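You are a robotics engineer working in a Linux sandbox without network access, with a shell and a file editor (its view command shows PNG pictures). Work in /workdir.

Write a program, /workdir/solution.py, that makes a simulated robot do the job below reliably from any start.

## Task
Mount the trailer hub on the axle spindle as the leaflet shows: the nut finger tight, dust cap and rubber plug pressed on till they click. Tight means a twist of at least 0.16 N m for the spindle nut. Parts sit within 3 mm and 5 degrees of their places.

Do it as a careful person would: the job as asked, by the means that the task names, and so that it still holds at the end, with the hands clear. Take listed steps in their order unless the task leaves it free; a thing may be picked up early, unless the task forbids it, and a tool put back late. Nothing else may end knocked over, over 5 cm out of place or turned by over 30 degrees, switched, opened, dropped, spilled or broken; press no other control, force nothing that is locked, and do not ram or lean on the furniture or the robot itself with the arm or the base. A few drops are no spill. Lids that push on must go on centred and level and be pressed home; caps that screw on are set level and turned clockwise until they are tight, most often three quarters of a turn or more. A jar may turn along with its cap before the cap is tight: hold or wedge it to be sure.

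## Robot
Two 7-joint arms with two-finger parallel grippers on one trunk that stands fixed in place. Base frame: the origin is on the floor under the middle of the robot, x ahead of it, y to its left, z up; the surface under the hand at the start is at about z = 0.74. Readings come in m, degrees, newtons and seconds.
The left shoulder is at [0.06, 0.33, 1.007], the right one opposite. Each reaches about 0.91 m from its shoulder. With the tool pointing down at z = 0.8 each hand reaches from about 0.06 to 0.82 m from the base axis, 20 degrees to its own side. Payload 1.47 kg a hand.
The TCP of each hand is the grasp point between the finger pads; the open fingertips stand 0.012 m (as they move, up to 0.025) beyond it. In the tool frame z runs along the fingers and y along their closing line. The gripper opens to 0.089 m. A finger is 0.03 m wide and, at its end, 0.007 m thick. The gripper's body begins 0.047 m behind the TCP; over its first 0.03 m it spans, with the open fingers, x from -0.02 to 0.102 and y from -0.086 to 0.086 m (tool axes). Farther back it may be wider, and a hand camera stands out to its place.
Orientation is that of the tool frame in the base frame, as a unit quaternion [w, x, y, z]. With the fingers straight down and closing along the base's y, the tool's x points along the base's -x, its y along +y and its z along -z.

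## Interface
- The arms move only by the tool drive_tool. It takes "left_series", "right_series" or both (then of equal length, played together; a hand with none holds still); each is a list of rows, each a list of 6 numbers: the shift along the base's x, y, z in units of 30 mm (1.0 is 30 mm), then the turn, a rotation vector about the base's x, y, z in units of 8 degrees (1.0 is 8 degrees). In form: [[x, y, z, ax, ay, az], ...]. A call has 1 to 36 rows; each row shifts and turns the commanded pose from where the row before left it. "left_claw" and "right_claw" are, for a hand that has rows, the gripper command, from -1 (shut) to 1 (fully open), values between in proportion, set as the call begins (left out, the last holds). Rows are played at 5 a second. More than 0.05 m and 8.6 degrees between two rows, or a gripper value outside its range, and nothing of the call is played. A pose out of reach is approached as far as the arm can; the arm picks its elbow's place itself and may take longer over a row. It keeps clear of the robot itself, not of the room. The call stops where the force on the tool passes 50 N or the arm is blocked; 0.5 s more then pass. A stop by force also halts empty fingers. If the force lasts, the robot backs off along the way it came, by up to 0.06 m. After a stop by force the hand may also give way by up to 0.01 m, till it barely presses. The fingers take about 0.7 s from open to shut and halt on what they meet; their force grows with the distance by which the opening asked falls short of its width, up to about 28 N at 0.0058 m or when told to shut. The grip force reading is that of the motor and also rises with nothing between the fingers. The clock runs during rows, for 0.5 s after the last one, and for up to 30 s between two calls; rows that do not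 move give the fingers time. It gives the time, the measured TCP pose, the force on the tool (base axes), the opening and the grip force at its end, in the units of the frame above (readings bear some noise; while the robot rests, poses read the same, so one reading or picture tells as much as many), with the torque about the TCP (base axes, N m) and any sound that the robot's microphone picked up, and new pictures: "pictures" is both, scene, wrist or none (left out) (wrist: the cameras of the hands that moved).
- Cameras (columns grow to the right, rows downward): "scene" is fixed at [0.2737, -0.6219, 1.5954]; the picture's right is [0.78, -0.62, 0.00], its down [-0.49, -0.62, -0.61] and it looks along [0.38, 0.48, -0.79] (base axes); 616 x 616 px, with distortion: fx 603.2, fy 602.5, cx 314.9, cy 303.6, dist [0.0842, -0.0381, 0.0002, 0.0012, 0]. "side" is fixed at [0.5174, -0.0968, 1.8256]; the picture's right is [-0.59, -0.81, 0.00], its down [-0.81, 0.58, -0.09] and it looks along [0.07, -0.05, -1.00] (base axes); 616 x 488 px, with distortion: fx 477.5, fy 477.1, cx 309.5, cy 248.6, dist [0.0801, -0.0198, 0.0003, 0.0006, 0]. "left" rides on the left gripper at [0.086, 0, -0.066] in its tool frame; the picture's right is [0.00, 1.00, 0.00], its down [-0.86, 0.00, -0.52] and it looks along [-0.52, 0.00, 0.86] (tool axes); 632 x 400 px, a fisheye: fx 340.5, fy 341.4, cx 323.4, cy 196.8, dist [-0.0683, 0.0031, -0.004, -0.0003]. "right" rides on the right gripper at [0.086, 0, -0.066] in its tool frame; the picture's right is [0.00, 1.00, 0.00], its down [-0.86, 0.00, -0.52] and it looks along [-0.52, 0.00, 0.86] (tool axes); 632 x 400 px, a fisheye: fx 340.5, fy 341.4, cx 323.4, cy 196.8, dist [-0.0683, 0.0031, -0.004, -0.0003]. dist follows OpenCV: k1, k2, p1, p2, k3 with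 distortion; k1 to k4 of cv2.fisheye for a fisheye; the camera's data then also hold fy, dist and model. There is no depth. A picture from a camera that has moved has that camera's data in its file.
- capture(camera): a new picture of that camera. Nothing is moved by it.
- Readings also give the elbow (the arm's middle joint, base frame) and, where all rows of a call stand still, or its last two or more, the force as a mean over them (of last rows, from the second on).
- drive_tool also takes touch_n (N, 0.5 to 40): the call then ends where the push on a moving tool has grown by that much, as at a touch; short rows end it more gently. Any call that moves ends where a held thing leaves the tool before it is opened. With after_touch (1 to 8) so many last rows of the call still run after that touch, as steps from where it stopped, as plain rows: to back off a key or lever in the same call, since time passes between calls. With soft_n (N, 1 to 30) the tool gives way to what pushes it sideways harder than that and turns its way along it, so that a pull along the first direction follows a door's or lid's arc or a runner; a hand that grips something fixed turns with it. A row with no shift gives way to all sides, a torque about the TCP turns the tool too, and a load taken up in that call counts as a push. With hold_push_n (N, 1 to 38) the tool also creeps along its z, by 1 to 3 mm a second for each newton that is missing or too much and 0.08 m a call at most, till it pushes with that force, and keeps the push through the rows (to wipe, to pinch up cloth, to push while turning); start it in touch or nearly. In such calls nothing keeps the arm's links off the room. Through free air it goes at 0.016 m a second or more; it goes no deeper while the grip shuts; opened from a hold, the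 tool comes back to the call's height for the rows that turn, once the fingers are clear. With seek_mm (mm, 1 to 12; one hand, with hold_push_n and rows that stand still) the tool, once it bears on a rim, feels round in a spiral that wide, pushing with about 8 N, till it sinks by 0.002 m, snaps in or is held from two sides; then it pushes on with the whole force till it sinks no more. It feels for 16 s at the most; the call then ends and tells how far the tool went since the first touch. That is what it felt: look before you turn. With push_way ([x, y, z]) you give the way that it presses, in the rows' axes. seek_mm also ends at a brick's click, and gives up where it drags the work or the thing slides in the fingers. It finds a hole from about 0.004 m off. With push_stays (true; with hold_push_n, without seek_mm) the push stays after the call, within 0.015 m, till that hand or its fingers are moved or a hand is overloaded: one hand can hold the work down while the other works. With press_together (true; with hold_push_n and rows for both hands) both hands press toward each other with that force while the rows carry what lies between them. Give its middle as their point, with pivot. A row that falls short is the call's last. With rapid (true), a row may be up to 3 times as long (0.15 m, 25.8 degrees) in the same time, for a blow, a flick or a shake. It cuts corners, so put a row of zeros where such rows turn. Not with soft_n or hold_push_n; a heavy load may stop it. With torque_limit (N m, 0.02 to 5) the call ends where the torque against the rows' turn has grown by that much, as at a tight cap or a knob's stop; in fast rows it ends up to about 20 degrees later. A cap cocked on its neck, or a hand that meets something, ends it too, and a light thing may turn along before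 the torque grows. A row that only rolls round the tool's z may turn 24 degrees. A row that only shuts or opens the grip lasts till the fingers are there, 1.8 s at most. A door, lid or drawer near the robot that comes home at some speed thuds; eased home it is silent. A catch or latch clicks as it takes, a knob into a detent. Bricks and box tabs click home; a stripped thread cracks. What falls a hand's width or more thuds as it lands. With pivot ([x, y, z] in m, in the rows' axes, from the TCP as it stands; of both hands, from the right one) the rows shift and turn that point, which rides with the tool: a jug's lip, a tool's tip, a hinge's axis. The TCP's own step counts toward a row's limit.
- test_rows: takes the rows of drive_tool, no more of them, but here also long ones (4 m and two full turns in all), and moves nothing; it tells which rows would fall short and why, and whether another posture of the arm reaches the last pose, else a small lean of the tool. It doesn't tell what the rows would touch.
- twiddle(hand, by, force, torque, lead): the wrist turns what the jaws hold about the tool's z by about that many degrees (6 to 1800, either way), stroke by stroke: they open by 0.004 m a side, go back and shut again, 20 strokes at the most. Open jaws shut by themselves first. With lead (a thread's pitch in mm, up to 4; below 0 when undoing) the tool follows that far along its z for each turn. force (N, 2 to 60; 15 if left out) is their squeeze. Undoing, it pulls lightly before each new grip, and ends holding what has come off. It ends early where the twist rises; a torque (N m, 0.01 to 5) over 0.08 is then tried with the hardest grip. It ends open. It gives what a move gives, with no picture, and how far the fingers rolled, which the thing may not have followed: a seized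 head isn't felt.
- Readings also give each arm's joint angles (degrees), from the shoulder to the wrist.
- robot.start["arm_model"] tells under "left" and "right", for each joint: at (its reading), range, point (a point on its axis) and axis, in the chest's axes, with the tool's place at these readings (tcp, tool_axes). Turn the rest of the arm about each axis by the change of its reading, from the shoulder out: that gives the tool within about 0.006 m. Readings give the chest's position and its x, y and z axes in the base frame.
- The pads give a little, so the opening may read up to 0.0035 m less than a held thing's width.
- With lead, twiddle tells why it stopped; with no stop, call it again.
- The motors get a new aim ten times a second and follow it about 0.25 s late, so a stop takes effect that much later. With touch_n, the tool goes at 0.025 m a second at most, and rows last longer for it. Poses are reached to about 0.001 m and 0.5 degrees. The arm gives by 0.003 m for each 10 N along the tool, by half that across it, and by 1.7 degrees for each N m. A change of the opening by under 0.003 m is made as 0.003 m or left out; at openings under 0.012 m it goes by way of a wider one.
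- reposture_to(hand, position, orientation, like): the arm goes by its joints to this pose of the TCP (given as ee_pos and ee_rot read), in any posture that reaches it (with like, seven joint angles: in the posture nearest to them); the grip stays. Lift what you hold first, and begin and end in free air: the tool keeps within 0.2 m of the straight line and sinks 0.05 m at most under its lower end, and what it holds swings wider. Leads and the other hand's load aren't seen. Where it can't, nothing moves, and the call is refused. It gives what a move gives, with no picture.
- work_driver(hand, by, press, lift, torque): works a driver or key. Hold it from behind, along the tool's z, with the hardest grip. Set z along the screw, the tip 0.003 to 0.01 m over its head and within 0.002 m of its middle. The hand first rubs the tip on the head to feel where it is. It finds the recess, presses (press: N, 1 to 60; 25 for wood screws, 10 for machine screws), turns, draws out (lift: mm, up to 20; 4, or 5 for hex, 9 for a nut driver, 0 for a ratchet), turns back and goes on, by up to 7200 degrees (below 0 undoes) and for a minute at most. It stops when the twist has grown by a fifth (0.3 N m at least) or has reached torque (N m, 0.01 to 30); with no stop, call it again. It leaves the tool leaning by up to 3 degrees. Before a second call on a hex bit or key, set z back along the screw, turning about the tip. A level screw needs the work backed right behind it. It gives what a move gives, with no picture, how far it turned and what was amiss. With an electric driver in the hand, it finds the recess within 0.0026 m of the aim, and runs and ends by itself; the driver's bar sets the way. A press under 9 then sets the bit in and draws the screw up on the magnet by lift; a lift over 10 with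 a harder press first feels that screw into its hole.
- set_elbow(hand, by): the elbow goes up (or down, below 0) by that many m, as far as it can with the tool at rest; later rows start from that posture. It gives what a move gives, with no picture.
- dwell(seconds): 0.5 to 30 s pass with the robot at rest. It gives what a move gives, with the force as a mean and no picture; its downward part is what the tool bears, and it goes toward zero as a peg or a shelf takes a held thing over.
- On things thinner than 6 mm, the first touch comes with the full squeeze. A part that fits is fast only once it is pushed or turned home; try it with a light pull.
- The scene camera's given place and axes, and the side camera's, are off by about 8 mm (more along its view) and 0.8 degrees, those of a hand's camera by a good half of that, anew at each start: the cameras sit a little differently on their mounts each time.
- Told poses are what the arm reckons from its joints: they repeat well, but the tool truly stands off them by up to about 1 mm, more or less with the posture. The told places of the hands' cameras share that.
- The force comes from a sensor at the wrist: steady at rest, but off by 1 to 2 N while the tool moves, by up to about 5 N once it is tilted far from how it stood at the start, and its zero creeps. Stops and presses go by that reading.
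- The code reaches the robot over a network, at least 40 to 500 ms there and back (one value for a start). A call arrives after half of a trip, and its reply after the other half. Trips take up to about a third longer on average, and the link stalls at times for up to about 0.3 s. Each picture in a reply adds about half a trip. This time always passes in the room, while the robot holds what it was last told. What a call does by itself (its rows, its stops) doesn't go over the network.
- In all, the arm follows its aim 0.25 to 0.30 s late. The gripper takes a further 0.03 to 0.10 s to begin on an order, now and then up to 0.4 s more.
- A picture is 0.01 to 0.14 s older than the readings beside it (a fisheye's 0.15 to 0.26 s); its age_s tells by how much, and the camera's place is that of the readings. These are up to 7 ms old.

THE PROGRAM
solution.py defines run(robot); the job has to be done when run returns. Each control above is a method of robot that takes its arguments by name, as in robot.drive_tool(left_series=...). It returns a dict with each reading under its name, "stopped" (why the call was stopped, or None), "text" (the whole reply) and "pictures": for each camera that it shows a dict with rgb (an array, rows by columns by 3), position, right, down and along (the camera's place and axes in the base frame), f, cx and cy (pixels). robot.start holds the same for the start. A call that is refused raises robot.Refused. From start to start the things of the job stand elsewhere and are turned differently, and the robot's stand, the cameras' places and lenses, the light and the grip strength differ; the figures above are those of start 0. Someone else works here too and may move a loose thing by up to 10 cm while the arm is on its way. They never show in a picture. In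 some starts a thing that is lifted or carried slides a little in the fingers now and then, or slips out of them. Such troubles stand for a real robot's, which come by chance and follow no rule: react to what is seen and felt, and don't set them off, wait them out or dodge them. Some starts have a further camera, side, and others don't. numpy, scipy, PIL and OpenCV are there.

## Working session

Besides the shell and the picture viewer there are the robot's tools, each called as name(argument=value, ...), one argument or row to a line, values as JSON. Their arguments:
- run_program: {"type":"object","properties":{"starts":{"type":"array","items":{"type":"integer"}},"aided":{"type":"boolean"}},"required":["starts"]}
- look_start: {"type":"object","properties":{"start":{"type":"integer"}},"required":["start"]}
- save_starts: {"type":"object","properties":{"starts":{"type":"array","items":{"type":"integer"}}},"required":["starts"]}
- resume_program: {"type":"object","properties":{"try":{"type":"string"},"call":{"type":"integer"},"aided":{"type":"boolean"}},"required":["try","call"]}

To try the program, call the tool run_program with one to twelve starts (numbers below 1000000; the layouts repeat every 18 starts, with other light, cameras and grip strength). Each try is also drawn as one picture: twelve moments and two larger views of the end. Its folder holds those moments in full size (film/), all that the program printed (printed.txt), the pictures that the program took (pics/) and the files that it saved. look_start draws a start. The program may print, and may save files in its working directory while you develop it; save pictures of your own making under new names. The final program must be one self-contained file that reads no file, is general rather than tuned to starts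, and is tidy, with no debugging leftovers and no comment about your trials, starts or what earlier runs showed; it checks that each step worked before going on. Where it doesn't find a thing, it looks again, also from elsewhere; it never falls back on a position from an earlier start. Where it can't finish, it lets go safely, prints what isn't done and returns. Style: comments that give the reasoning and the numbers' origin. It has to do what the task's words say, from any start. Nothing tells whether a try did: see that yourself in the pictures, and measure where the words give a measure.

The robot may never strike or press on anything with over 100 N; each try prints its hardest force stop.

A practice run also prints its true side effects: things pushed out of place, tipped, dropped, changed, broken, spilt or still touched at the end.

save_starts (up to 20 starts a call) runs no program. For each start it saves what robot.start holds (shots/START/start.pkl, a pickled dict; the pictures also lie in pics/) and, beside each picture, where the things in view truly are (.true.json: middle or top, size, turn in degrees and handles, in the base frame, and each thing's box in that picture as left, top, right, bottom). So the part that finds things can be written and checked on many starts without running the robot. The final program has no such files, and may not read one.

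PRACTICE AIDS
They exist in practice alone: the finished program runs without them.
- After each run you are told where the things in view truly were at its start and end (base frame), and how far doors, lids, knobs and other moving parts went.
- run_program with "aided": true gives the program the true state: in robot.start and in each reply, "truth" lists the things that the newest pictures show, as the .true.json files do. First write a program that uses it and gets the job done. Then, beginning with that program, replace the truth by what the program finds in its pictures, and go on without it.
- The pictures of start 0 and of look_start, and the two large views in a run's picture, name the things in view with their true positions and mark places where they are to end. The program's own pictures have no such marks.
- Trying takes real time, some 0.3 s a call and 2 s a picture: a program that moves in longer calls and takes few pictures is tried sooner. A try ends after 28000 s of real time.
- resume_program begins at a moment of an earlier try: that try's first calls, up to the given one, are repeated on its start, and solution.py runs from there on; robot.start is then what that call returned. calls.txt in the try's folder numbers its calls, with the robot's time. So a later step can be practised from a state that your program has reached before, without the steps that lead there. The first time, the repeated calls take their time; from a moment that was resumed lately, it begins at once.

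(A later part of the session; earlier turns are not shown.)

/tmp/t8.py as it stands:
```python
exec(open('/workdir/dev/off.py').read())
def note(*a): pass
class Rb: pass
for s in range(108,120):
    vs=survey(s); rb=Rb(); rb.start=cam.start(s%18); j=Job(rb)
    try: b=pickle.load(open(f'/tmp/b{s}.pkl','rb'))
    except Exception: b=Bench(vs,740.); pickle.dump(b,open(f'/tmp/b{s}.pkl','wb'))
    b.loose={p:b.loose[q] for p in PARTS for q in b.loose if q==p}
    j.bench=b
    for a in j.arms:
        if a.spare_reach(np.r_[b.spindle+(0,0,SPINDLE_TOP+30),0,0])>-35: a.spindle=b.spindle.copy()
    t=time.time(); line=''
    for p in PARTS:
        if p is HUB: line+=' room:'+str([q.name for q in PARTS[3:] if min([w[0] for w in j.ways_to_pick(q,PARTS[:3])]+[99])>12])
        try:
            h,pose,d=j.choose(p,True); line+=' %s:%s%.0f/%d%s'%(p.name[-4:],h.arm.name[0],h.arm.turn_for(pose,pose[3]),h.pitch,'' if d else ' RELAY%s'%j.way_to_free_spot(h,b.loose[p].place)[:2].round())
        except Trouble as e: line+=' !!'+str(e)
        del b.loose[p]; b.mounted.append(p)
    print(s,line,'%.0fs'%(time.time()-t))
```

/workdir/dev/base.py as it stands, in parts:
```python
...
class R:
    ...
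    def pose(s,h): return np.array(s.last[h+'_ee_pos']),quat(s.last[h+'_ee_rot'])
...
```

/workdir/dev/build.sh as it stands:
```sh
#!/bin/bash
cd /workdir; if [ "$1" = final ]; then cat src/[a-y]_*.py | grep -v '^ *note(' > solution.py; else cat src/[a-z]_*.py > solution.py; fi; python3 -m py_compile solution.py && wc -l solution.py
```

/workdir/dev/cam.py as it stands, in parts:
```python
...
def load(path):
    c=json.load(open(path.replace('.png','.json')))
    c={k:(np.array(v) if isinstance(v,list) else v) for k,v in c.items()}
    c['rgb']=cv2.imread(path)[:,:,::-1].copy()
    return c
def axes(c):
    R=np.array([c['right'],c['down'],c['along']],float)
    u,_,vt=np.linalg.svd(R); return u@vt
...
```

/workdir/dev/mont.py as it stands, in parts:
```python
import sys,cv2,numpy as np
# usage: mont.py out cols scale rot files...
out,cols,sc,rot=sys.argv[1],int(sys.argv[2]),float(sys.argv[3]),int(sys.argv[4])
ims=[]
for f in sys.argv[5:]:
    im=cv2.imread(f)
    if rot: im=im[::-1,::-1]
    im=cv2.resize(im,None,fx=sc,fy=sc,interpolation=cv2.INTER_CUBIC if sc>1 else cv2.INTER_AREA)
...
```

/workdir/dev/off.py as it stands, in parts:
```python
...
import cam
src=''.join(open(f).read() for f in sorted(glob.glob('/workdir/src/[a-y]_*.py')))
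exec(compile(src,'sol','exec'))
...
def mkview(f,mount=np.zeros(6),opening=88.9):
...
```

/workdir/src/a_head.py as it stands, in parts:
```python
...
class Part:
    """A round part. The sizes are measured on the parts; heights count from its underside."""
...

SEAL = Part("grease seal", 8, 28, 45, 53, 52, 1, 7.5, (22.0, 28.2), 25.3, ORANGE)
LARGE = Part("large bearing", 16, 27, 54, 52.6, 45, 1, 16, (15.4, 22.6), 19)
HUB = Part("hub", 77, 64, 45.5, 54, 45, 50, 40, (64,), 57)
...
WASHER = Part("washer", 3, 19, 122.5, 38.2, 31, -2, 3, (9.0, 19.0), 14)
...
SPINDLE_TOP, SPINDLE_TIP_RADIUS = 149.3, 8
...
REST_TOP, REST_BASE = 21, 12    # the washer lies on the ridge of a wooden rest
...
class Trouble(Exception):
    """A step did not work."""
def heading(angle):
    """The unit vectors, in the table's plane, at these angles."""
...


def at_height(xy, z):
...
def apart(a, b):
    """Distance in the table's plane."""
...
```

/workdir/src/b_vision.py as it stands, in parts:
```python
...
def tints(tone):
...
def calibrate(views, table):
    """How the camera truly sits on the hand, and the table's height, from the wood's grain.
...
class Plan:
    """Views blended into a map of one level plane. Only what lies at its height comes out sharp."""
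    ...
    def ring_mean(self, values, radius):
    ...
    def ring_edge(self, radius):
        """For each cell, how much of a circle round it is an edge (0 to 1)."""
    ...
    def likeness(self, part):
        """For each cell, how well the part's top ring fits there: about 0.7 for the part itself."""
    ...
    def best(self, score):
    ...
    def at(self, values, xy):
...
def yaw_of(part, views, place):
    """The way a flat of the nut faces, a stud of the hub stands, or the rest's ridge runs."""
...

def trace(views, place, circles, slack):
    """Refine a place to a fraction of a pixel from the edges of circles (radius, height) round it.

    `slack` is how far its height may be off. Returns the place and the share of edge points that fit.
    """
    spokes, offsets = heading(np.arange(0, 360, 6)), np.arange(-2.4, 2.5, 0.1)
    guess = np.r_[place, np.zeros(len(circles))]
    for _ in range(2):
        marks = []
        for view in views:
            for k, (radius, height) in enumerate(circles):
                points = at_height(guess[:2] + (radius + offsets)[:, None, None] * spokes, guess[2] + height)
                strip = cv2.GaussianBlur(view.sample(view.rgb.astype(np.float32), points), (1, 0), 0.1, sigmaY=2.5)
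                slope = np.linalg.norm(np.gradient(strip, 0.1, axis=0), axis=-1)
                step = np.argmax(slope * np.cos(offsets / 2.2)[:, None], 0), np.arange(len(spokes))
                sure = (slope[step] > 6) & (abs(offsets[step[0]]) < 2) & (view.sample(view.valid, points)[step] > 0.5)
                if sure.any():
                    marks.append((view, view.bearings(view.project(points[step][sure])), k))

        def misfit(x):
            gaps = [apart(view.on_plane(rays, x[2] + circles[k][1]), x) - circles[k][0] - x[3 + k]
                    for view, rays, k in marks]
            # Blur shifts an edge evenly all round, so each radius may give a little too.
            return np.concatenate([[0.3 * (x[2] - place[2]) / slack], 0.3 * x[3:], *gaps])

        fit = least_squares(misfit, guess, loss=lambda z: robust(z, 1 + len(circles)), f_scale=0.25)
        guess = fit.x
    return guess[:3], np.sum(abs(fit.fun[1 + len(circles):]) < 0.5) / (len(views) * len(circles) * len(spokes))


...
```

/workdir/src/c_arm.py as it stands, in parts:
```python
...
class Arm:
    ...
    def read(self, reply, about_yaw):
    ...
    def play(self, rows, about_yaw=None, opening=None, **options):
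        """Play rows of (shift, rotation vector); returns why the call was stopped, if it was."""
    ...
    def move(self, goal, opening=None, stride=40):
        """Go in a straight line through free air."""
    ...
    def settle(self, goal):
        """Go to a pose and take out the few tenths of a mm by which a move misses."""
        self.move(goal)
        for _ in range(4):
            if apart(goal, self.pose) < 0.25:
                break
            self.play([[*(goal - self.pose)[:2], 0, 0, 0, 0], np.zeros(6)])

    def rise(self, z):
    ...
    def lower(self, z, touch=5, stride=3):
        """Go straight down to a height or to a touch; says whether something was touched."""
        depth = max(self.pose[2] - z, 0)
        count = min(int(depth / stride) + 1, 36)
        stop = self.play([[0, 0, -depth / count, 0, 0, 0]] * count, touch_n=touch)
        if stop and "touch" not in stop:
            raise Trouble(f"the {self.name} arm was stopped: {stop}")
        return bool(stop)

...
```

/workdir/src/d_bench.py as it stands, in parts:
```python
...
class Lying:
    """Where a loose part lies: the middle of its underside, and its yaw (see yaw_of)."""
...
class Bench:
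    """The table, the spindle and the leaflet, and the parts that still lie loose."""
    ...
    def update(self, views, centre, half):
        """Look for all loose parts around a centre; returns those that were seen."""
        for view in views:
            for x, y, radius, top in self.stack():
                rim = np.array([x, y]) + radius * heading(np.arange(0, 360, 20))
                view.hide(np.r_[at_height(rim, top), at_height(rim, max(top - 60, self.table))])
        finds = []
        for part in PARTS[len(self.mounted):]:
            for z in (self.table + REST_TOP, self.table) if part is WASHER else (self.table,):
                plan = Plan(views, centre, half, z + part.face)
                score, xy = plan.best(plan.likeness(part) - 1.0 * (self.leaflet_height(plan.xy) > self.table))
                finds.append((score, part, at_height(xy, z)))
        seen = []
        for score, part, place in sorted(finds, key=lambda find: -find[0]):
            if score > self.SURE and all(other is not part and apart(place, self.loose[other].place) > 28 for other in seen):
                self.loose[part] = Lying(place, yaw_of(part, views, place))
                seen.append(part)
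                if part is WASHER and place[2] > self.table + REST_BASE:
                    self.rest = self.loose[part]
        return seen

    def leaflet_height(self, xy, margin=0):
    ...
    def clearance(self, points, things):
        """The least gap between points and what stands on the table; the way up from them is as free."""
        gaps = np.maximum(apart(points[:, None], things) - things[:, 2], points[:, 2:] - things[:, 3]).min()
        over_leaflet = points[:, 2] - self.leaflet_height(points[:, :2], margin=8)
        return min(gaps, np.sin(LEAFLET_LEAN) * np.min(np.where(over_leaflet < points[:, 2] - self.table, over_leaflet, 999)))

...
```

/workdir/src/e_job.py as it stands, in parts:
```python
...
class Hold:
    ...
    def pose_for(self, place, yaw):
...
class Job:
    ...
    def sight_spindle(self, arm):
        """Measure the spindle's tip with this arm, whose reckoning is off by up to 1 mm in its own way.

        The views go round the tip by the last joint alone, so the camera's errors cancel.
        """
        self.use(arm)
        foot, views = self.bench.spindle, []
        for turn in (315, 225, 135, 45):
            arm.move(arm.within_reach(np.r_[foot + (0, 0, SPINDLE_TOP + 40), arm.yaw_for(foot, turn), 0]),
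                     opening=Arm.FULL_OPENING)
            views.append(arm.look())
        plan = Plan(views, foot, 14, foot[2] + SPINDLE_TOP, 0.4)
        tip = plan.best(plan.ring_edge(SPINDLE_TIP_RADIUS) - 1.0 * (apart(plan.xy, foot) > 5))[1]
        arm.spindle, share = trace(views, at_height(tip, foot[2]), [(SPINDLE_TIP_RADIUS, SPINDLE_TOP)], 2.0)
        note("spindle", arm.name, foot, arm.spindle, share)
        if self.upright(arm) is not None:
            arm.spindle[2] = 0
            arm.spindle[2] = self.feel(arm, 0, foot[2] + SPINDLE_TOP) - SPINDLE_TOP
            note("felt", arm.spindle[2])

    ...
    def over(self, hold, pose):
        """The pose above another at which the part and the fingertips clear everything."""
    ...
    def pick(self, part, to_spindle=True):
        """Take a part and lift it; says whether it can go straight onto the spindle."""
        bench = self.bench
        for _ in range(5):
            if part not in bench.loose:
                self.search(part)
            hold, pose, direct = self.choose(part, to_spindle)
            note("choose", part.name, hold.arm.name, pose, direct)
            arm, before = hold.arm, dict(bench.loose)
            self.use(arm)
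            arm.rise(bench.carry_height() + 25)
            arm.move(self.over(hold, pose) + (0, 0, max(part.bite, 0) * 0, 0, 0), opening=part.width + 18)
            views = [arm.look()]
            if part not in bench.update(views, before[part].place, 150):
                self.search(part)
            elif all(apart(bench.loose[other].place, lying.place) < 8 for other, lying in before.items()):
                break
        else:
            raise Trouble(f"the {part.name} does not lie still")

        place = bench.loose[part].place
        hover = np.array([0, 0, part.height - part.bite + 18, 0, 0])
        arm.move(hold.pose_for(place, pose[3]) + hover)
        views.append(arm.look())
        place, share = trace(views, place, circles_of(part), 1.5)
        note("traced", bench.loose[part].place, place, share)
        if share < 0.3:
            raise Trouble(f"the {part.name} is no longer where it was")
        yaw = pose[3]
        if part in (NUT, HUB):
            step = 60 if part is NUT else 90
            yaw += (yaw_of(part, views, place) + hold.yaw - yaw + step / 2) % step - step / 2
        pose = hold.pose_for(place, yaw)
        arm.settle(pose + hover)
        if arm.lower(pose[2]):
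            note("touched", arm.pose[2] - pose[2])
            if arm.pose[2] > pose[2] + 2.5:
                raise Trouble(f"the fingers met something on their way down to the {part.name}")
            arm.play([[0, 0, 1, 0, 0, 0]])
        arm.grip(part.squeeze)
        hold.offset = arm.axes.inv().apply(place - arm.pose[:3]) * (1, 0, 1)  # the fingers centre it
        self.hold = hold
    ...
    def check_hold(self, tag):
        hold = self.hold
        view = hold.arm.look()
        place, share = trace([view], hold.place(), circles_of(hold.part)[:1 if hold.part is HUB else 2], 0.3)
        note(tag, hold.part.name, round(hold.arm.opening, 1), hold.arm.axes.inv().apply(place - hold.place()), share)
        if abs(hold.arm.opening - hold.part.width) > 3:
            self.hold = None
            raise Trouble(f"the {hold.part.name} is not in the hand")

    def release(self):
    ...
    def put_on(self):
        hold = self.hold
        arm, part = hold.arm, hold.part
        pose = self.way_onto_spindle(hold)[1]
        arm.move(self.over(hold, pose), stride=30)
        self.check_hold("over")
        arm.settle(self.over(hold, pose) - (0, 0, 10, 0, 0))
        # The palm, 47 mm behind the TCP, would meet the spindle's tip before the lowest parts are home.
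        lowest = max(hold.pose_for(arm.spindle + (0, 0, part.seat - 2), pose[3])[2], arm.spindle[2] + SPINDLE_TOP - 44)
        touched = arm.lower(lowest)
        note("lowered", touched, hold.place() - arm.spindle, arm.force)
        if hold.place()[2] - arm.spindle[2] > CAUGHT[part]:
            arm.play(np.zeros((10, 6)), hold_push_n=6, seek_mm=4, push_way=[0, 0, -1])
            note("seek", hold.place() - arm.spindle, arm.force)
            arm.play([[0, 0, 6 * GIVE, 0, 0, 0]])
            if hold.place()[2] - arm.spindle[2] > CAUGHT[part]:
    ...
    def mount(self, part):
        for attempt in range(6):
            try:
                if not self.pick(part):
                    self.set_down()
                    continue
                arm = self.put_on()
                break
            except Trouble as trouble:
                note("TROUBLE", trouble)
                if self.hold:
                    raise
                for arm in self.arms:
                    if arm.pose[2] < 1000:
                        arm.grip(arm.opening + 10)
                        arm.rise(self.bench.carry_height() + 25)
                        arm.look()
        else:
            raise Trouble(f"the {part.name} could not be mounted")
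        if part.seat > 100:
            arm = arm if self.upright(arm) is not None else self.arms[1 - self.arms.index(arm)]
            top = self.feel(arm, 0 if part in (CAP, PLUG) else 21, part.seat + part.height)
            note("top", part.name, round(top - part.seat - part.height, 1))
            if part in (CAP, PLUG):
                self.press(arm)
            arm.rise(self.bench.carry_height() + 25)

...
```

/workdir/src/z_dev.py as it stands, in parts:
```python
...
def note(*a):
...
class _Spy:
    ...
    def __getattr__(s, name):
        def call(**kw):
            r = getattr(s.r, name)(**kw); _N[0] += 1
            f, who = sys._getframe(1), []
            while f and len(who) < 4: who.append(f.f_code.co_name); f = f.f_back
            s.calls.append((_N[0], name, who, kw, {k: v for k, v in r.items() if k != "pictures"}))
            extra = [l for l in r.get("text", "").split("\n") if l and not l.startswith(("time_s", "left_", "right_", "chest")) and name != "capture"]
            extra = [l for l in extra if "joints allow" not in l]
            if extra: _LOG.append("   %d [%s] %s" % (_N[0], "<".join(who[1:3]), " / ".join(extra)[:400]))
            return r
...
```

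```bash
cd /workdir && sed -i 's/points\[:, 2:\] - things\[:, 3\]).min()/points[:, 2:] - things[:, 3]).min(initial=99)/' src/d_bench.py && dev/build.sh && python3 /tmp/t8.py; wc -l src/*
```

```text
972 solution.py
108  seal:r178/0 ring:r179/0 room:[] hub:l141/-10 ring:r185/0 sher:r183/0 nut:l176/0 iner:r181/0  cap:r188/0 plug:r179/0 1s
109  seal:r184/0 ring:l177/0 room:[] hub:l198/0 ring:r184/0 sher:r175/0 nut:l308/0 iner:r183/0  cap:r183/0 plug:l176/0 1s
110  seal:r181/0 ring:l180/0 room:[] hub:r203/0 ring:r184/0 sher:r224/0 nut:l187/0 iner:r183/0  cap:r161/0 plug:l178/0 1s
111  seal:r184/0 ring:l177/0 room:[] hub:l206/0 ring:l131/0 sher:r183/0 nut:l183/0 iner:r174/0  cap:r179/0 plug:l182/0 1s
112  seal:r181/0 ring:r170/0 room:[] hub:l184/0 ring:r179/0 sher:r195/0 nut:l134/0 iner:r179/0  cap:r176/0 plug:l182/0 1s
113  seal:r185/0 ring:r176/0 room:[] hub:l163/0 ring:r180/0 sher:r181/0 nut:l180/0 iner:r183/0  cap:r261/0 plug:r180/0 1s
114  seal:r184/0 ring:l183/0 room:[] hub:l200/0 ring:r179/0 sher:r180/-10 nut:r173/0 iner:r177/0  cap:r182/0 plug:l180/0 1s
115  seal:r184/0 ring:r182/0 room:[] hub:l168/-10 RELAY[529. 103.] ring:r182/0 sher:r177/0 nut:l210/0 RELAY[495. 135.] iner:r180/0  cap:r176/-10 plug:l176/-10 1s
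116  seal:r183/0 ring:l177/-10 room:['small bearing'] hub:l201/-10 ring:r279/10 sher:r174/0 nut:l186/0 RELAY[465. 165.] iner:r179/0  cap:r184/0 plug:r180/0 1s
117  seal:r180/0 ring:l178/0 room:[] hub:l145/0 ring:r173/0 sher:r179/0 nut:r201/0 iner:l144/0  cap:l178/0 plug:r182/0 1s
118  seal:r181/-20 RELAY[ 675. -435.] ring:r180/0 room:[] hub:r196/0 ring:r182/0 sher:r184/0 nut:l176/0 RELAY[465. 165.] iner:r154/0  cap:r183/0 plug:l180/-10 1s
119  seal:r183/0 ring:l177/0 room:['nut retainer'] hub:l197/0 ring:r178/0 sher:r176/0 nut:l118/0 iner:r294/10  cap:l176/0 plug:r73/0 1s
  105 src/a_head.py
  232 src/b_vision.py
  109 src/c_arm.py
  114 src/d_bench.py
  384 src/e_job.py
   28 src/z_dev.py
  972 total
```

run_program(
  starts=[120],
  aided=true,
)

```text
start 120: the program ran to its end; ended at 120 s after 53 calls; force stops 0; side effects: none; picture: runs/012_start120/film.png
truly, at the start (base frame, m): grease seal middle [0.578, -0.236, 0.744], turned 68.0 degrees; large bearing middle [0.615, -0.061, 0.748], turned -70.0 degrees; trailer hub middle [0.804, 0.06, 0.778], turned 94.0 degrees; small bearing middle [0.583, -0.496, 0.747], turned -121.0 degrees; thrust washer middle [0.619, -0.381, 0.762], turned -83.0 degrees; nut retainer middle [0.492, -0.31, 0.745], turned -93.0 degrees; spindle nut middle [0.533, 0.065, 0.747], turned -129.0 degrees; dust cap middle [0.733, -0.47, 0.76], turned 120.0 degrees; grease plug middle [0.666, 0.257, 0.746], turned -35.0 degrees
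truly, at the end (base frame, m): grease seal middle [0.578, -0.236, 0.744], turned 68.0 degrees; large bearing middle [0.615, -0.061, 0.748], turned -70.0 degrees; trailer hub middle [0.804, 0.06, 0.778], turned 94.0 degrees; small bearing middle [0.583, -0.496, 0.747], turned -121.0 degrees; thrust washer middle [0.619, -0.381, 0.762], turned -83.0 degrees; nut retainer middle [0.492, -0.31, 0.745], turned -93.0 degrees; spindle nut middle [0.533, 0.065, 0.747], turned -129.0 degrees; dust cap middle [0.733, -0.47, 0.76], turned 120.0 degrees; grease plug middle [0.666, 0.257, 0.746], turned -35.0 degrees; washer rest middle [0.619, -0.381, 0.75], turned -83.0 degrees
Not done: the right arm was stopped: stopped in row 7 (right hand): the force on the tool changed by as much as was asked; the commanded pose now lies on the row's line, as far along as the tool got
53 calls; []
```

```bash
cd /workdir && sed -i 's/if stop and "touch" not in stop:/if stop and "as much as was asked" not in stop:/' src/c_arm.py && dev/build.sh && cat runs/012_start120/log.txt | cut -c1-250 | tail
```

```text
972 solution.py
43 spindle right [ 711.25 -180.75  739.25] [ 710.11 -180.55  739.31] 0.70
   51 [lower<feel] stopped in row 7 (right hand): the force on the tool changed by as much as was asked; the commanded pose now lies on the row's line, as far along as the tool got
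```

run_program(
  starts=[120],
  aided=true,
)

```text
start 120: the program ran to its end; ended at 1477 s after 656 calls; force stops 0; side effects: none; picture: runs/013_start120/film.png
truly, at the start (base frame, m): grease seal middle [0.578, -0.236, 0.744], turned 68.0 degrees; large bearing middle [0.615, -0.061, 0.748], turned -70.0 degrees; trailer hub middle [0.804, 0.06, 0.778], turned 94.0 degrees; small bearing middle [0.583, -0.496, 0.747], turned -121.0 degrees; thrust washer middle [0.619, -0.381, 0.762], turned -83.0 degrees; nut retainer middle [0.492, -0.31, 0.745], turned -93.0 degrees; spindle nut middle [0.533, 0.065, 0.747], turned -129.0 degrees; dust cap middle [0.733, -0.47, 0.76], turned 120.0 degrees; grease plug middle [0.666, 0.257, 0.746], turned -35.0 degrees
truly, at the end (base frame, m): grease seal middle [0.577, -0.235, 0.744], turned 66.0 degrees; large bearing middle [0.71, -0.18, 0.802], turned -49.0 degrees; trailer hub middle [0.804, 0.06, 0.778], turned 94.0 degrees; small bearing middle [0.583, -0.496, 0.747], turned -121.0 degrees; thrust washer middle [0.619, -0.381, 0.762], turned -83.0 degrees; nut retainer middle [0.492, -0.31, 0.745], turned -93.0 degrees; spindle nut middle [0.533, 0.065, 0.747], turned -129.0 degrees; dust cap middle [0.733, -0.47, 0.76], turned 120.0 degrees; grease plug middle [0.666, 0.257, 0.746], turned -35.0 degrees; washer rest middle [0.619, -0.381, 0.75], turned -83.0 degrees
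Not done: the hub could not be mounted
656 calls; ['192 TROUBLE the hub does not lie still', '285 TROUBLE the hub does not lie still', '377 TROUBLE the hub does not lie still', '469 TROUBLE the hub does not lie still', '561 TROUBLE the hub does not lie still']
```

```bash
cd /workdir && cat runs/013_start120/log.txt | cut -c1-200 | head -60; ls runs/013_start120/pics/*.png | sed -n 20,48p | xargs -n1 basename | tr '\n' ' '
```

```text
43 spindle right [ 710.75 -180.75  739.59] [ 710.15 -180.48  739.78] 0.66
   51 [lower<feel] stopped in row 7 (right hand): the force on the tool changed by as much as was asked; the commanded pose now lies on the row's line, as far along as the tool got
51 felt 740.94
51 choose grease seal right [ 577.5  -235.5   762.73 -170.      0.  ] True
56 traced [ 578.   -236.    739.59] [ 578.63 -235.61  741.04] 0.93
62 gripped grease seal 52.80 [ 0.02 -1.76 -0.02] 0.57
64 lifted grease seal 52.10 [-0.87  0.5  -0.03] 0.19
66 over grease seal 52.10 [ 0.36 -0.08 -0.02] 0.27
68 lowered False [ 0.07 -0.03 80.3 ] [-0.1  0.1  0.1]
73 choose large bearing right [ 615.5   -60.5   762.79 -190.      0.  ] True
77 traced [616.   -61.   739.59] [616.91 -60.48 741.77] 0.83
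85 gripped large bearing 52.50 [ 0.37 -1.61  0.01] 0.85
87 lifted large bearing 52.50 [ 0.34 -1.47 -0.01] 0.80
89 over large bearing 52.50 [ 0.85 -1.9  -0.01] 0.81
95 lowered False [-0.48 -0.38 81.43] [-0.1  0.1 -0.9]
100 choose hub left [801.44  59.51 812.61 179.91 -30.  ] False
120 choose hub left [800.45  59.66 812.61 177.74 -30.  ] False
138 choose hub left [801.45  59.8  812.61 175.8  -30.  ] False
156 choose hub left [800.45  59.7  812.61 177.13 -30.  ] False
174 choose hub left [801.45  59.68 812.61 177.51 -30.  ] False
192 TROUBLE the hub does not lie still
194 choose hub left [800.45  59.65 812.61 177.82 -30.  ] False
212 choose hub left [800.45  59.66 812.61 177.72 -30.  ] False
230 choose hub left [801.44  59.62 812.61 178.24 -30.  ] False
248 choose hub left [800.45  59.7  812.61 177.14 -30.  ] False
267 choose hub left [801.45  59.64 812.61 178.   -30.  ] False
285 TROUBLE the hub does not lie still
287 choose hub left [801.45  59.69 812.61 177.31 -30.  ] False
305 choose hub left [800.45  59.66 812.61 177.68 -30.  ] False
323 choose hub left [800.45  59.72 812.61 176.88 -30.  ] False
341 choose hub left [801.45  59.73 812.61 176.8  -30.  ] False
359 choose hub left [800.45  59.72 812.61 176.84 -30.  ] False
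377 TROUBLE the hub does not lie still
379 choose hub left [800.45  59.68 812.61 177.43 -30.  ] False
397 choose hub left [800.45  59.71 812.61 177.05 -30.  ] False
415 choose hub left [801.45  59.64 812.61 178.01 -30.  ] False
433 choose hub left [800.44  59.63 812.61 178.19 -30.  ] False
451 choose hub left [801.44  59.63 812.61 178.21 -30.  ] False
469 TROUBLE the hub does not lie still
471 choose hub left [800.45  59.74 812.61 176.61 -30.  ] False
489 choose hub left [800.45  59.67 812.61 177.65 -30.  ] False
507 choose hub left [800.44  59.61 812.61 178.46 -30.  ] False
525 choose hub left [800.45  59.69 812.61 177.33 -30.  ] False
543 choose hub left [800.44  59.63 812.61 178.14 -30.  ] False
561 TROUBLE the hub does not lie still
563 choose hub left [800.44  59.6  812.61 178.54 -30.  ] False
581 choose hub left [800.45  59.68 812.61 177.49 -30.  ] False
599 choose hub left [801.45  59.68 812.61 177.44 -30.  ] False
617 choose hub left [801.44  59.61 812.61 178.45 -30.  ] False
635 choose hub left [800.45  59.67 812.61 177.54 -30.  ] False
653 TROUBLE the hub does not lie still
044_left.png 048_right.png 051_right.png 053_right.png 056_right.png 069_right.png 072_right.png 079_right.png 081_right.png 083_right.png 087_right.png 090_right.png 092_right.png 094_right.png 096_right.png 106_right.png 108_right.png 110_right.png 119_right.png 121_right.png 123_right.png 128_left.png 130_left.png 132_left.png 135_left.png 137_left.png 139_left.png 141_left.png 144_left.png 
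```

```bash
cd /workdir && sed -n 50,75p runs/013_start120/calls.txt | cut -c1-150; cd runs/013_start120/pics; python3 /workdir/dev/mont.py /workdir/v/a.png 4 0.75 1 0{69,72,79,81,83,87,90,92,94,96}_right.png 1{06,08,10,19,21,23}_right.png 128_left.png 130_left.png
```

```text
50 116.8 s drive_tool
51 119.0 s drive_tool
52 120.4 s drive_tool
53 122.4 s drive_tool
54 122.6 s capture
55 125.5 s drive_tool
56 125.7 s capture
57 127.2 s drive_tool
58 128.3 s drive_tool
59 129.5 s drive_tool
60 132.0 s drive_tool
61 133.4 s drive_tool
62 133.6 s capture
63 136.3 s drive_tool
64 136.5 s capture
65 138.8 s drive_tool
66 139.1 s capture
67 140.6 s drive_tool
68 146.3 s drive_tool
69 146.6 s capture
70 148.0 s drive_tool
71 148.2 s capture
72 150.3 s drive_tool
73 150.6 s capture
74 152.7 s drive_tool
75 152.9 s capture
```

View /workdir/v/a.png

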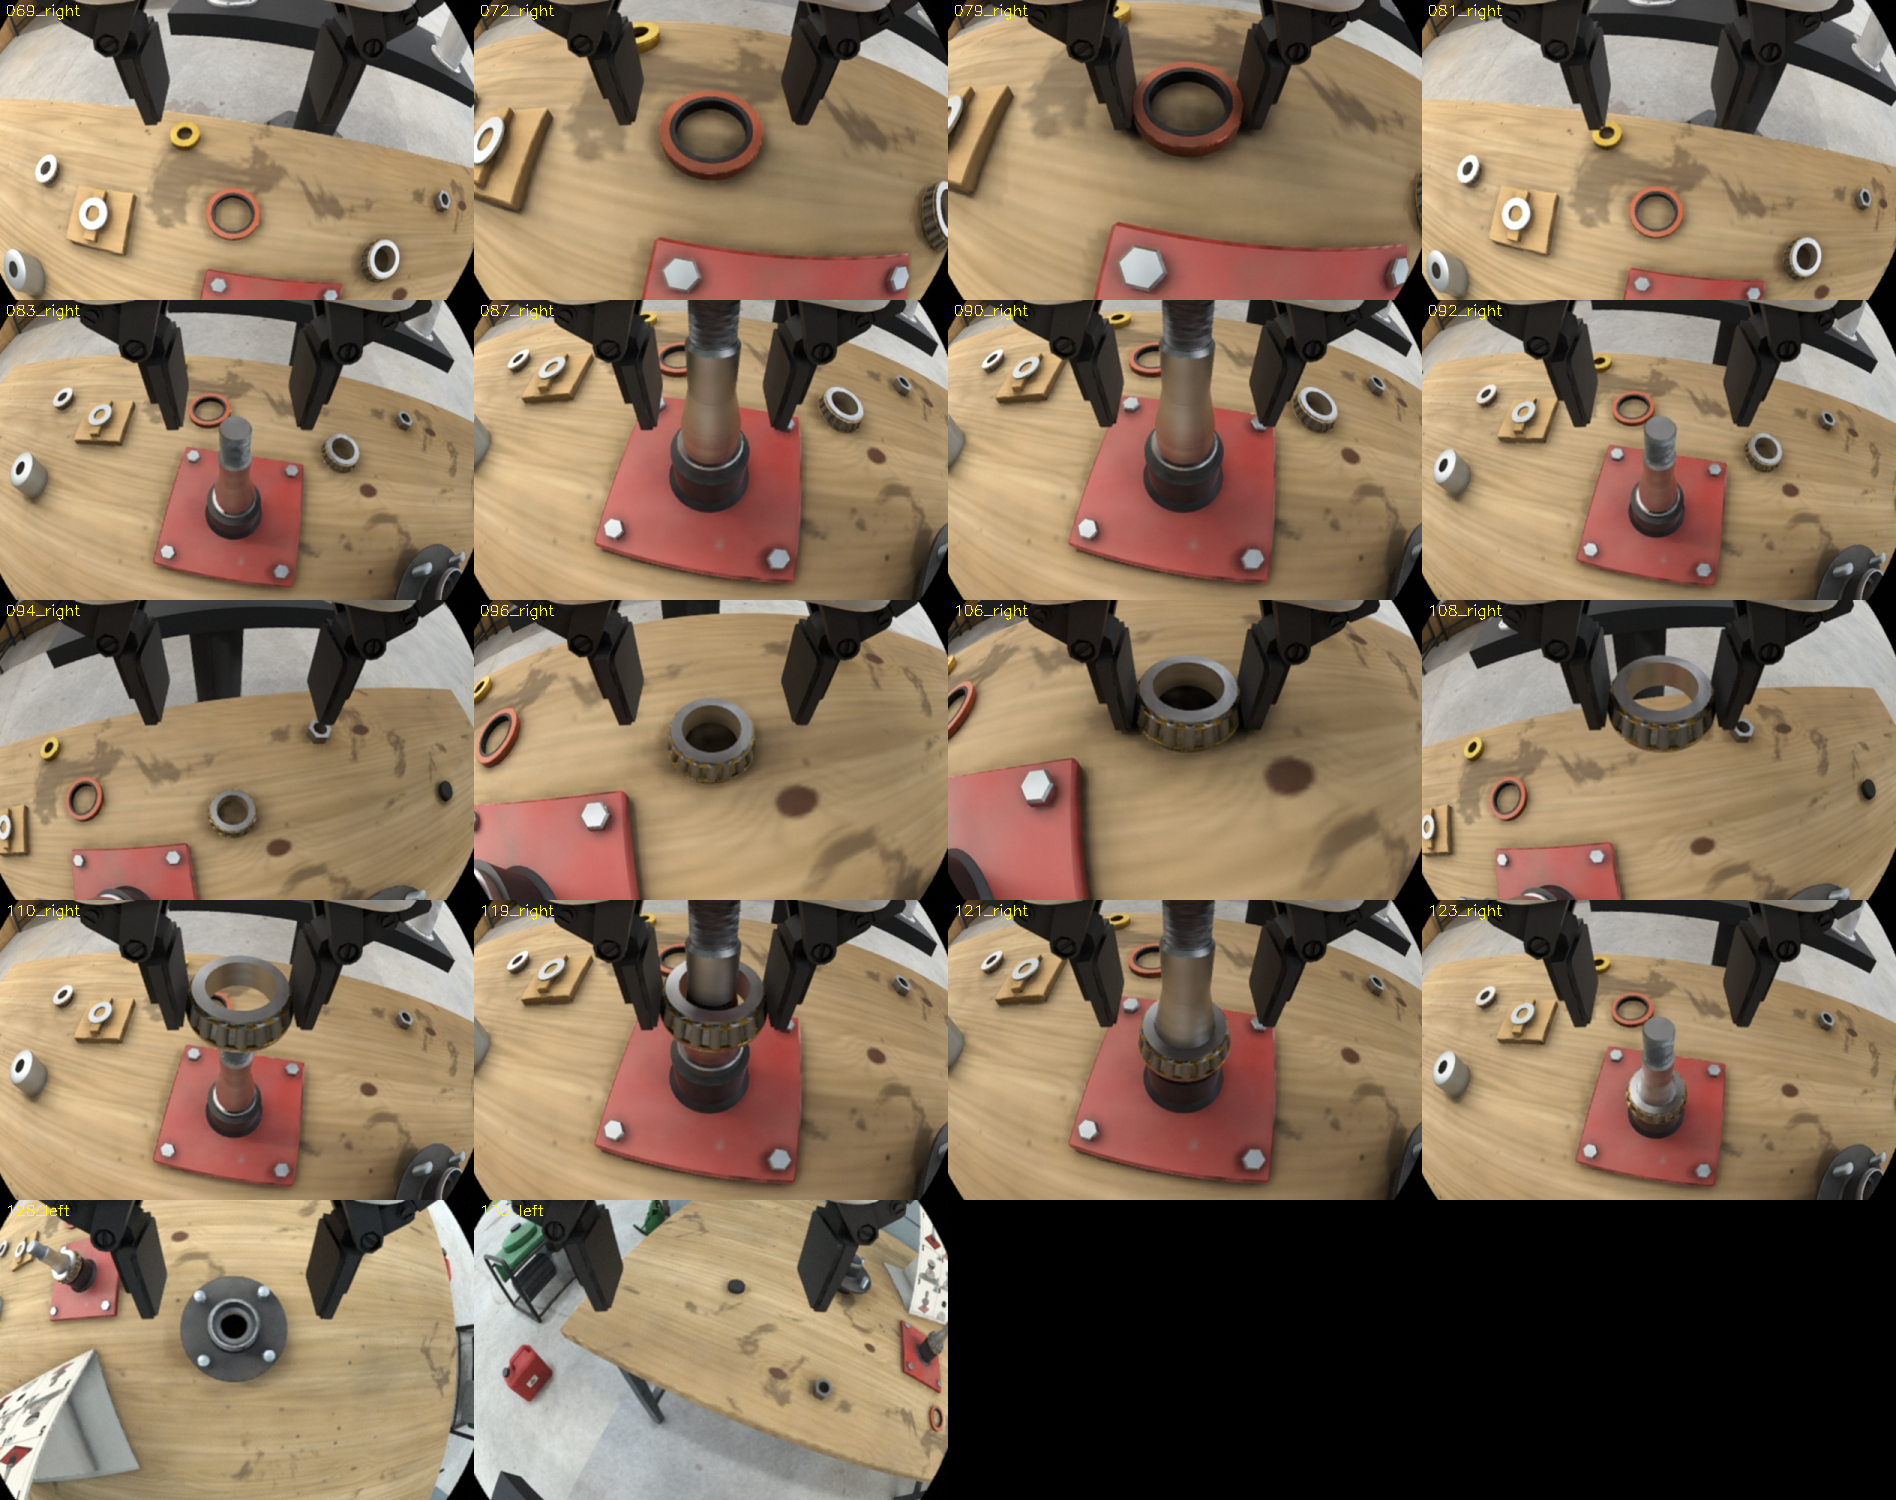

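```bash
cd /workdir && cat >> dev/off.py <<'E'
def load_run(d):
    "calls, and {call number: picture file}"
    calls=pickle.load(open(d+'/calls.pkl','rb')); fs=sorted(f for f in glob.glob(d+'/pics/*.png') if '/000_' not in f)
    fs.sort(key=lambda f:int(f.split('/')[-1].split('_')[0]))
    caps=[c for c in calls if c[1]=='capture']; assert len(caps)==len(fs),(len(caps),len(fs))
    return calls,{c[0]:f for c,f in zip(caps,fs)}
def cal_run(d):
    calls,P=load_run(d); k=sorted(P); out={}; V=[]
    for h,ks in(('right',k[:8]),('left',k[8:16])):
        vs=[mkview(P[i]) for i in ks]; out[h],z=calibrate(vs,740.); V+=vs; print(h,out[h],z)
    return calls,P,out,V
E
cat > /tmp/t9.py <<'E'
exec(open('/workdir/dev/off.py').read())
calls,P,M,V=cal_run('/workdir/runs/013_start120'); k=sorted(P)
vs=[mkview(P[i],M['right']) for i in k[16:20]]
for z in (740,):
  for v in vs:
    p,sh=trace([v],np.array([710.15,-180.48,z]),[(8,149.3)],0.01); print(p,sh,v.place)
v=mkview('/workdir/runs/013_start120/pics/128_left.png',M['left'],72)
pl=Plan([v],(804,60),100,780); c=np.array([804,60.])
S=pl.likeness(HUB); print(pl.best(S)); xy=pl.best(pl.ring_edge(64))[1]
tone=pl.ring_mean(pl.tone,57); print(xy,pl.at(pl.ring_edge(64),xy),pl.at(pl.ring_edge(57),xy),tints(pl.at(tone,xy)),pl.at(np.sqrt(np.maximum(pl.ring_mean(pl.tone**2,57)-tone**2,0).mean(-1)),xy))
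b=Bench(V,739.6); print(b.leaflet,b.leaflet_height(c))
for c in calls[56:66]: print(c[0],c[1],c[4].get('right_ee_pos'),c[4].get('right_grip_width'),c[4].get('right_grasp_force'),c[4].get('right_contact_force'),[(t['centre'],t['tilt']) for t in c[4].get('truth',[]) if t['name']=='grease seal'])
print(calls[60][4].keys())
E
python3 /tmp/t9.py
```

```text
right [ 3.36  4.58 -1.5  -0.58  0.16 -0.05] 739.1185071998189
left [ 3.64  4.07 -1.83  0.1   0.02  0.03] 740.0619342952859
[ 711.01 -180.57  740.  ] 0.8333333333333334 [ 663.99 -247.46  998.96]
[ 710.59 -180.12  740.  ] 0.85 [ 779.43 -227.05  997.75]
[ 709.74 -180.19  740.  ] 1.0 [ 757.4  -110.34  999.06]
[ 709.89 -180.92  740.  ] 0.8 [ 642.36 -132.4   999.44]
(0.6426268219947815, array([803.5,  58.5]))
[803.5  58.5] 0.7583959 -0.035184547 [-0.14 -0.27] 0.28942272
(array([ 896., -326.]), 19) 739.6
57 drive_tool [0.579, -0.2347, 0.7891] 0.0713 0.0 [0.1, 0.1, 0.0] [([0.578, -0.236, 0.744], 0)]
58 drive_tool [0.5785, -0.2359, 0.7888] 0.0713 0.0 [0.0, 0.3, 0.1] [([0.578, -0.236, 0.744], 0)]
59 drive_tool [0.5786, -0.2358, 0.7888] 0.0713 0.1 [0.0, 0.3, 0.1] [([0.578, -0.236, 0.744], 0)]
60 drive_tool [0.5785, -0.235, 0.765] 0.0713 0.0 [0.0, 0.0, 0.1] [([0.578, -0.236, 0.744], 0)]
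61 drive_tool [0.5784, -0.235, 0.7653] 0.0528 1.5 [0.0, 0.2, 0.5] [([0.577, -0.234, 0.744], 0)]
62 capture None None None None [([0.577, -0.234, 0.744], 0)]
63 drive_tool [0.5783, -0.2367, 0.9284] 0.0521 0.1 [-0.1, 0.1, -0.2] [([0.577, -0.235, 0.744], 0)]
64 capture None None None None [([0.577, -0.235, 0.744], 0)]
65 drive_tool [0.7098, -0.1798, 0.9282] 0.0521 0.1 [0.1, 0.5, -0.2] [([0.577, -0.235, 0.744], 0)]
66 capture None None None None [([0.577, -0.235, 0.744], 0)]
dict_keys(['stopped', 'text', 'time_s', 'left_ee_pos', 'left_ee_rot', 'left_contact_force', 'left_mean force', 'left_moment', 'left_grip_width', 'left_grasp_force', 'left_joint angles', 'left_elbow', 'right_ee_pos', 'right_ee_rot', 'right_contact_force', 'right_mean force', 'right_moment', 'right_grip_width', 'right_grasp_force', 'right_joint angles', 'right_elbow', "right joints allow a turn about the tool's z of", 'chest position', 'chest axes', 'truth'])
```

```bash
cd /workdir && python3 - <<'E'
import re
def sub(p,a,b):
    p='/workdir/src/'+p; s=open(p).read(); assert s.count(a)==1,(p,a,s.count(a)); open(p,'w').write(s.replace(a,b))
sub('a_head.py','Part("grease seal", 8, 28, 45, 53, 52,','Part("grease seal", 8, 28, 45, 56, 47,')
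sub('b_vision.py','''def trace(views, place, circles, slack):
    """Refine a place to a fraction of a pixel from the edges of circles (radius, height) round it.

    `slack` is how far its height may be off. Returns the place and the share of edge points that fit.
    """
    spokes, offsets = heading(np.arange(0, 360, 6)), np.arange(-2.4, 2.5, 0.1)
    guess = np.r_[place, np.zeros(len(circles))]
''','''def trace(views, place, circles, slack, reach=6):
    """Refine a place to a fraction of a pixel from the edges of circles (radius, height) round it.

    It may be off by `reach` sideways and by `slack` in height. Returns the place and the
    share of edge points that fit.
    """
    plans = [Plan(views, place, max(circles)[0] + reach + 3, place[2] + height, 0.5) for _, height in circles]
    score = sum(plan.ring_edge(radius) for plan, (radius, _) in zip(plans, circles))
    guess = np.r_[plans[0].best(score - 9.0 * (apart(plans[0].xy, place) > reach))[1], place[2], np.zeros(len(circles))]
    spokes, offsets = heading(np.arange(0, 360, 6)), np.arange(-2.4, 2.5, 0.1)
''')
sub('e_job.py','''        plan = Plan(views, foot, 14, foot[2] + SPINDLE_TOP, 0.4)
        tip = plan.best(plan.ring_edge(SPINDLE_TIP_RADIUS) - 1.0 * (apart(plan.xy, foot) > 5))[1]
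        arm.spindle, share = trace(views, at_height(tip, foot[2]), [(SPINDLE_TIP_RADIUS, SPINDLE_TOP)], 2.0)
''','''        arm.spindle, share = trace(views, foot, [(SPINDLE_TIP_RADIUS, SPINDLE_TOP)], 2.0)
''')
sub('d_bench.py','''                score, xy = plan.best(plan.likeness(part) - 1.0 * (self.leaflet_height(plan.xy) > self.table))
                finds.append((score, part, at_height(xy, z)))
        seen = []
        for score, part, place in sorted(finds, key=lambda find: -find[0]):
            if score > self.SURE and all(other is not part and apart(place, self.loose[other].place) > 28 for other in seen):
                self.loose[part] = Lying(place, yaw_of(part, views, place))
                seen.append(part)
                if part is WASHER and place[2] > self.table + REST_BASE:
                    self.rest = self.loose[part]
        return seen
''','''                finds.append((part, z, plan.likeness(part)))
        # One ring can pass for another, so the best fit claims its ground first; the hub, whose bore
        # looks like several parts, comes before all.
        seen, taken = [], self.leaflet_height(plan.xy) > self.table
        while finds:
            peaks = [plan.best(np.where(taken, -1, score)) for _, _, score in finds]
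            k = np.argmax([peak[0] + (find[0] is HUB) for peak, find in zip(peaks, finds)])
            part, z, _ = finds[k]
            finds = [find for find in finds if find[0] is not part]
            if peaks[k][0] > self.SURE:
                place = at_height(peaks[k][1], z)
                if part in self.loose and apart(place, self.loose[part].place) > 8: note("MOVED", part.name, self.loose[part].place, place, peaks[k][0])
                self.loose[part] = Lying(place, yaw_of(part, views, place))
                seen.append(part)
                taken |= apart(plan.xy, place) < part.radius + 10
                if z > self.table:
                    self.rest = self.loose[part]
        return seen
''')
sub('c_arm.py','''        """Go to a pose and take out the few tenths of a mm by which a move misses."""
        self.move(goal)
        for _ in range(4):
            if apart(goal, self.pose) < 0.25:
                break
            self.play([[*(goal - self.pose)[:2], 0, 0, 0, 0], np.zeros(6)])
''','''        """Come down onto a pose within some tenths of a mm.

        The joints' friction shifts the tool by up to 1 mm with the way it last went. So the
        aim is put right while going down, as the tool will from there on.
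        """
        if apart(goal, self.pose) > 4 or abs(goal - self.pose)[3:].max() > 2:
            self.move(np.r_[goal[:2], max(goal[2] + 10, self.pose[2]), goal[3:]])
        for left in (6, 3, 0):
            depth = self.pose[2] - goal[2] - left
            count = int(depth / 20) + 2
            stop = self.play([np.r_[(goal - self.pose)[:2], -max(depth, 1), 0, 0, 0] / count] * count)
            if stop:
                raise Trouble(f"the {self.name} arm was stopped: {stop}")
''')
sub('e_job.py','''        hover = np.array([0, 0, part.height - part.bite + 18, 0, 0])
''','''        hover = np.array([0, 0, part.height - part.bite + 18, 0, 0])
''')
sub('e_job.py','arm.settle(pose + hover)','arm.settle(pose + hover - (0, 0, 12, 0, 0))')
sub('e_job.py','''        if abs(hold.arm.opening - hold.part.width) > 3:
            self.hold = None
            raise Trouble(f"the {hold.part.name} is not in the hand")
''','''        if hold.arm.reply[hold.arm.name + "_grasp_force"] < 2.5:
            self.hold = None
            raise Trouble(f"the {hold.part.name} is not in the hand")
        if hold.part is not SEAL and share > 0.3 and tag != "gripped":
            hold.offset = hold.arm.axes.inv().apply(place - hold.arm.pose[:3])
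''')
sub('e_job.py','''round(hold.arm.opening, 1), hold''','''round(hold.arm.opening, 1), hold.arm.reply[hold.arm.name + "_grasp_force"], hold''')
sub('e_job.py','''        arm.settle(self.over(hold, pose) - (0, 0, 10, 0, 0))
''','''        pose = hold.pose_for(arm.spindle, pose[3])
        arm.settle(self.over(hold, pose) - (0, 0, 11, 0, 0))
        note("settled", hold.place() - arm.spindle)
''')
sub('e_job.py','for attempt in range(6):','for attempt in range(4):')
sub('e_job.py','for _ in range(5):\n            if part not in bench.loose','for _ in range(3):\n            if part not in bench.loose')
sub('z_dev.py','''extra = [l for l in extra if "joints allow" not in l]''','''extra = [l for l in extra if "joints allow" not in l and "as much as was asked" not in l]''')
E
cat > dev/sub.py <<'E'
def sub(p,a,b):
    p='/workdir/src/'+p; s=open(p).read(); assert s.count(a)==1,(p,a,s.count(a)); open(p,'w').write(s.replace(a,b))
E
dev/build.sh
```

```text
992 solution.py
```

run_program(
  starts=[120],
  aided=true,
)

```text
start 120: the program ran to its end; ended at 190 s after 106 calls; force stops 0; side effects: none; picture: runs/014_start120/film.png
truly, at the start (base frame, m): grease seal middle [0.578, -0.236, 0.744], turned 68.0 degrees; large bearing middle [0.615, -0.061, 0.748], turned -70.0 degrees; trailer hub middle [0.804, 0.06, 0.778], turned 94.0 degrees; small bearing middle [0.583, -0.496, 0.747], turned -121.0 degrees; thrust washer middle [0.619, -0.381, 0.762], turned -83.0 degrees; nut retainer middle [0.492, -0.31, 0.745], turned -93.0 degrees; spindle nut middle [0.533, 0.065, 0.747], turned -129.0 degrees; dust cap middle [0.733, -0.47, 0.76], turned 120.0 degrees; grease plug middle [0.666, 0.257, 0.746], turned -35.0 degrees
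truly, at the end (base frame, m): 
Not done: the grease seal could not be mounted
106 calls; ['60 TROUBLE the grease seal is not in the hand', '73 TROUBLE the grease seal is not in the hand', '86 TROUBLE the grease seal is not in the hand', '101 TROUBLE the grease seal is not in the hand']
```

```bash
cd /workdir && cat runs/014_start120/log.txt | cut -c1-220 | head -150
```

```text
43 spindle right [ 710.75 -180.75  739.13] [ 710.18 -180.47  739.6 ] 0.74
49 felt 740.84
49 choose grease seal right [ 577.5  -235.5   761.75 -170.      0.  ] True
54 traced [ 578.   -236.    739.13] [ 577.96 -235.76  740.09] 0.90
60 gripped grease seal 47.90 2.30 [ 0.05 -3.87 -0.04] 0.34
60 TROUBLE the grease seal is not in the hand
63 choose grease seal right [ 578.   -236.    761.75 -170.      0.  ] True
67 traced [ 577.5  -234.5   739.13] [ 578.34 -234.13  741.07] 0.97
73 gripped grease seal 47.50 1.40 [ 0.11 -4.95 -0.04] 0.38
73 TROUBLE the grease seal is not in the hand
76 choose grease seal right [ 577.5  -234.5   761.75 -170.      0.  ] True
80 traced [ 578.   -233.    739.13] [ 578.43 -232.58  741.08] 0.95
86 gripped grease seal 47.90 1.10 [ 0.56 -3.69 -0.03] 0.33
86 TROUBLE the grease seal is not in the hand
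89 choose grease seal right [ 578.   -233.    761.75 -170.      0.  ] True
93 traced [ 577.5  -231.5   739.13] [ 578.1  -231.18  740.5 ] 0.94
99 gripped grease seal 44.90 3.10 [ 1.19 -4.94 -0.03] 0.30
101 lifted grease seal 44.60 1.70 [ 1.54 -5.84 -0.04] 0.23
101 TROUBLE the grease seal is not in the hand
   102 [grip<mount] heard: thud
```

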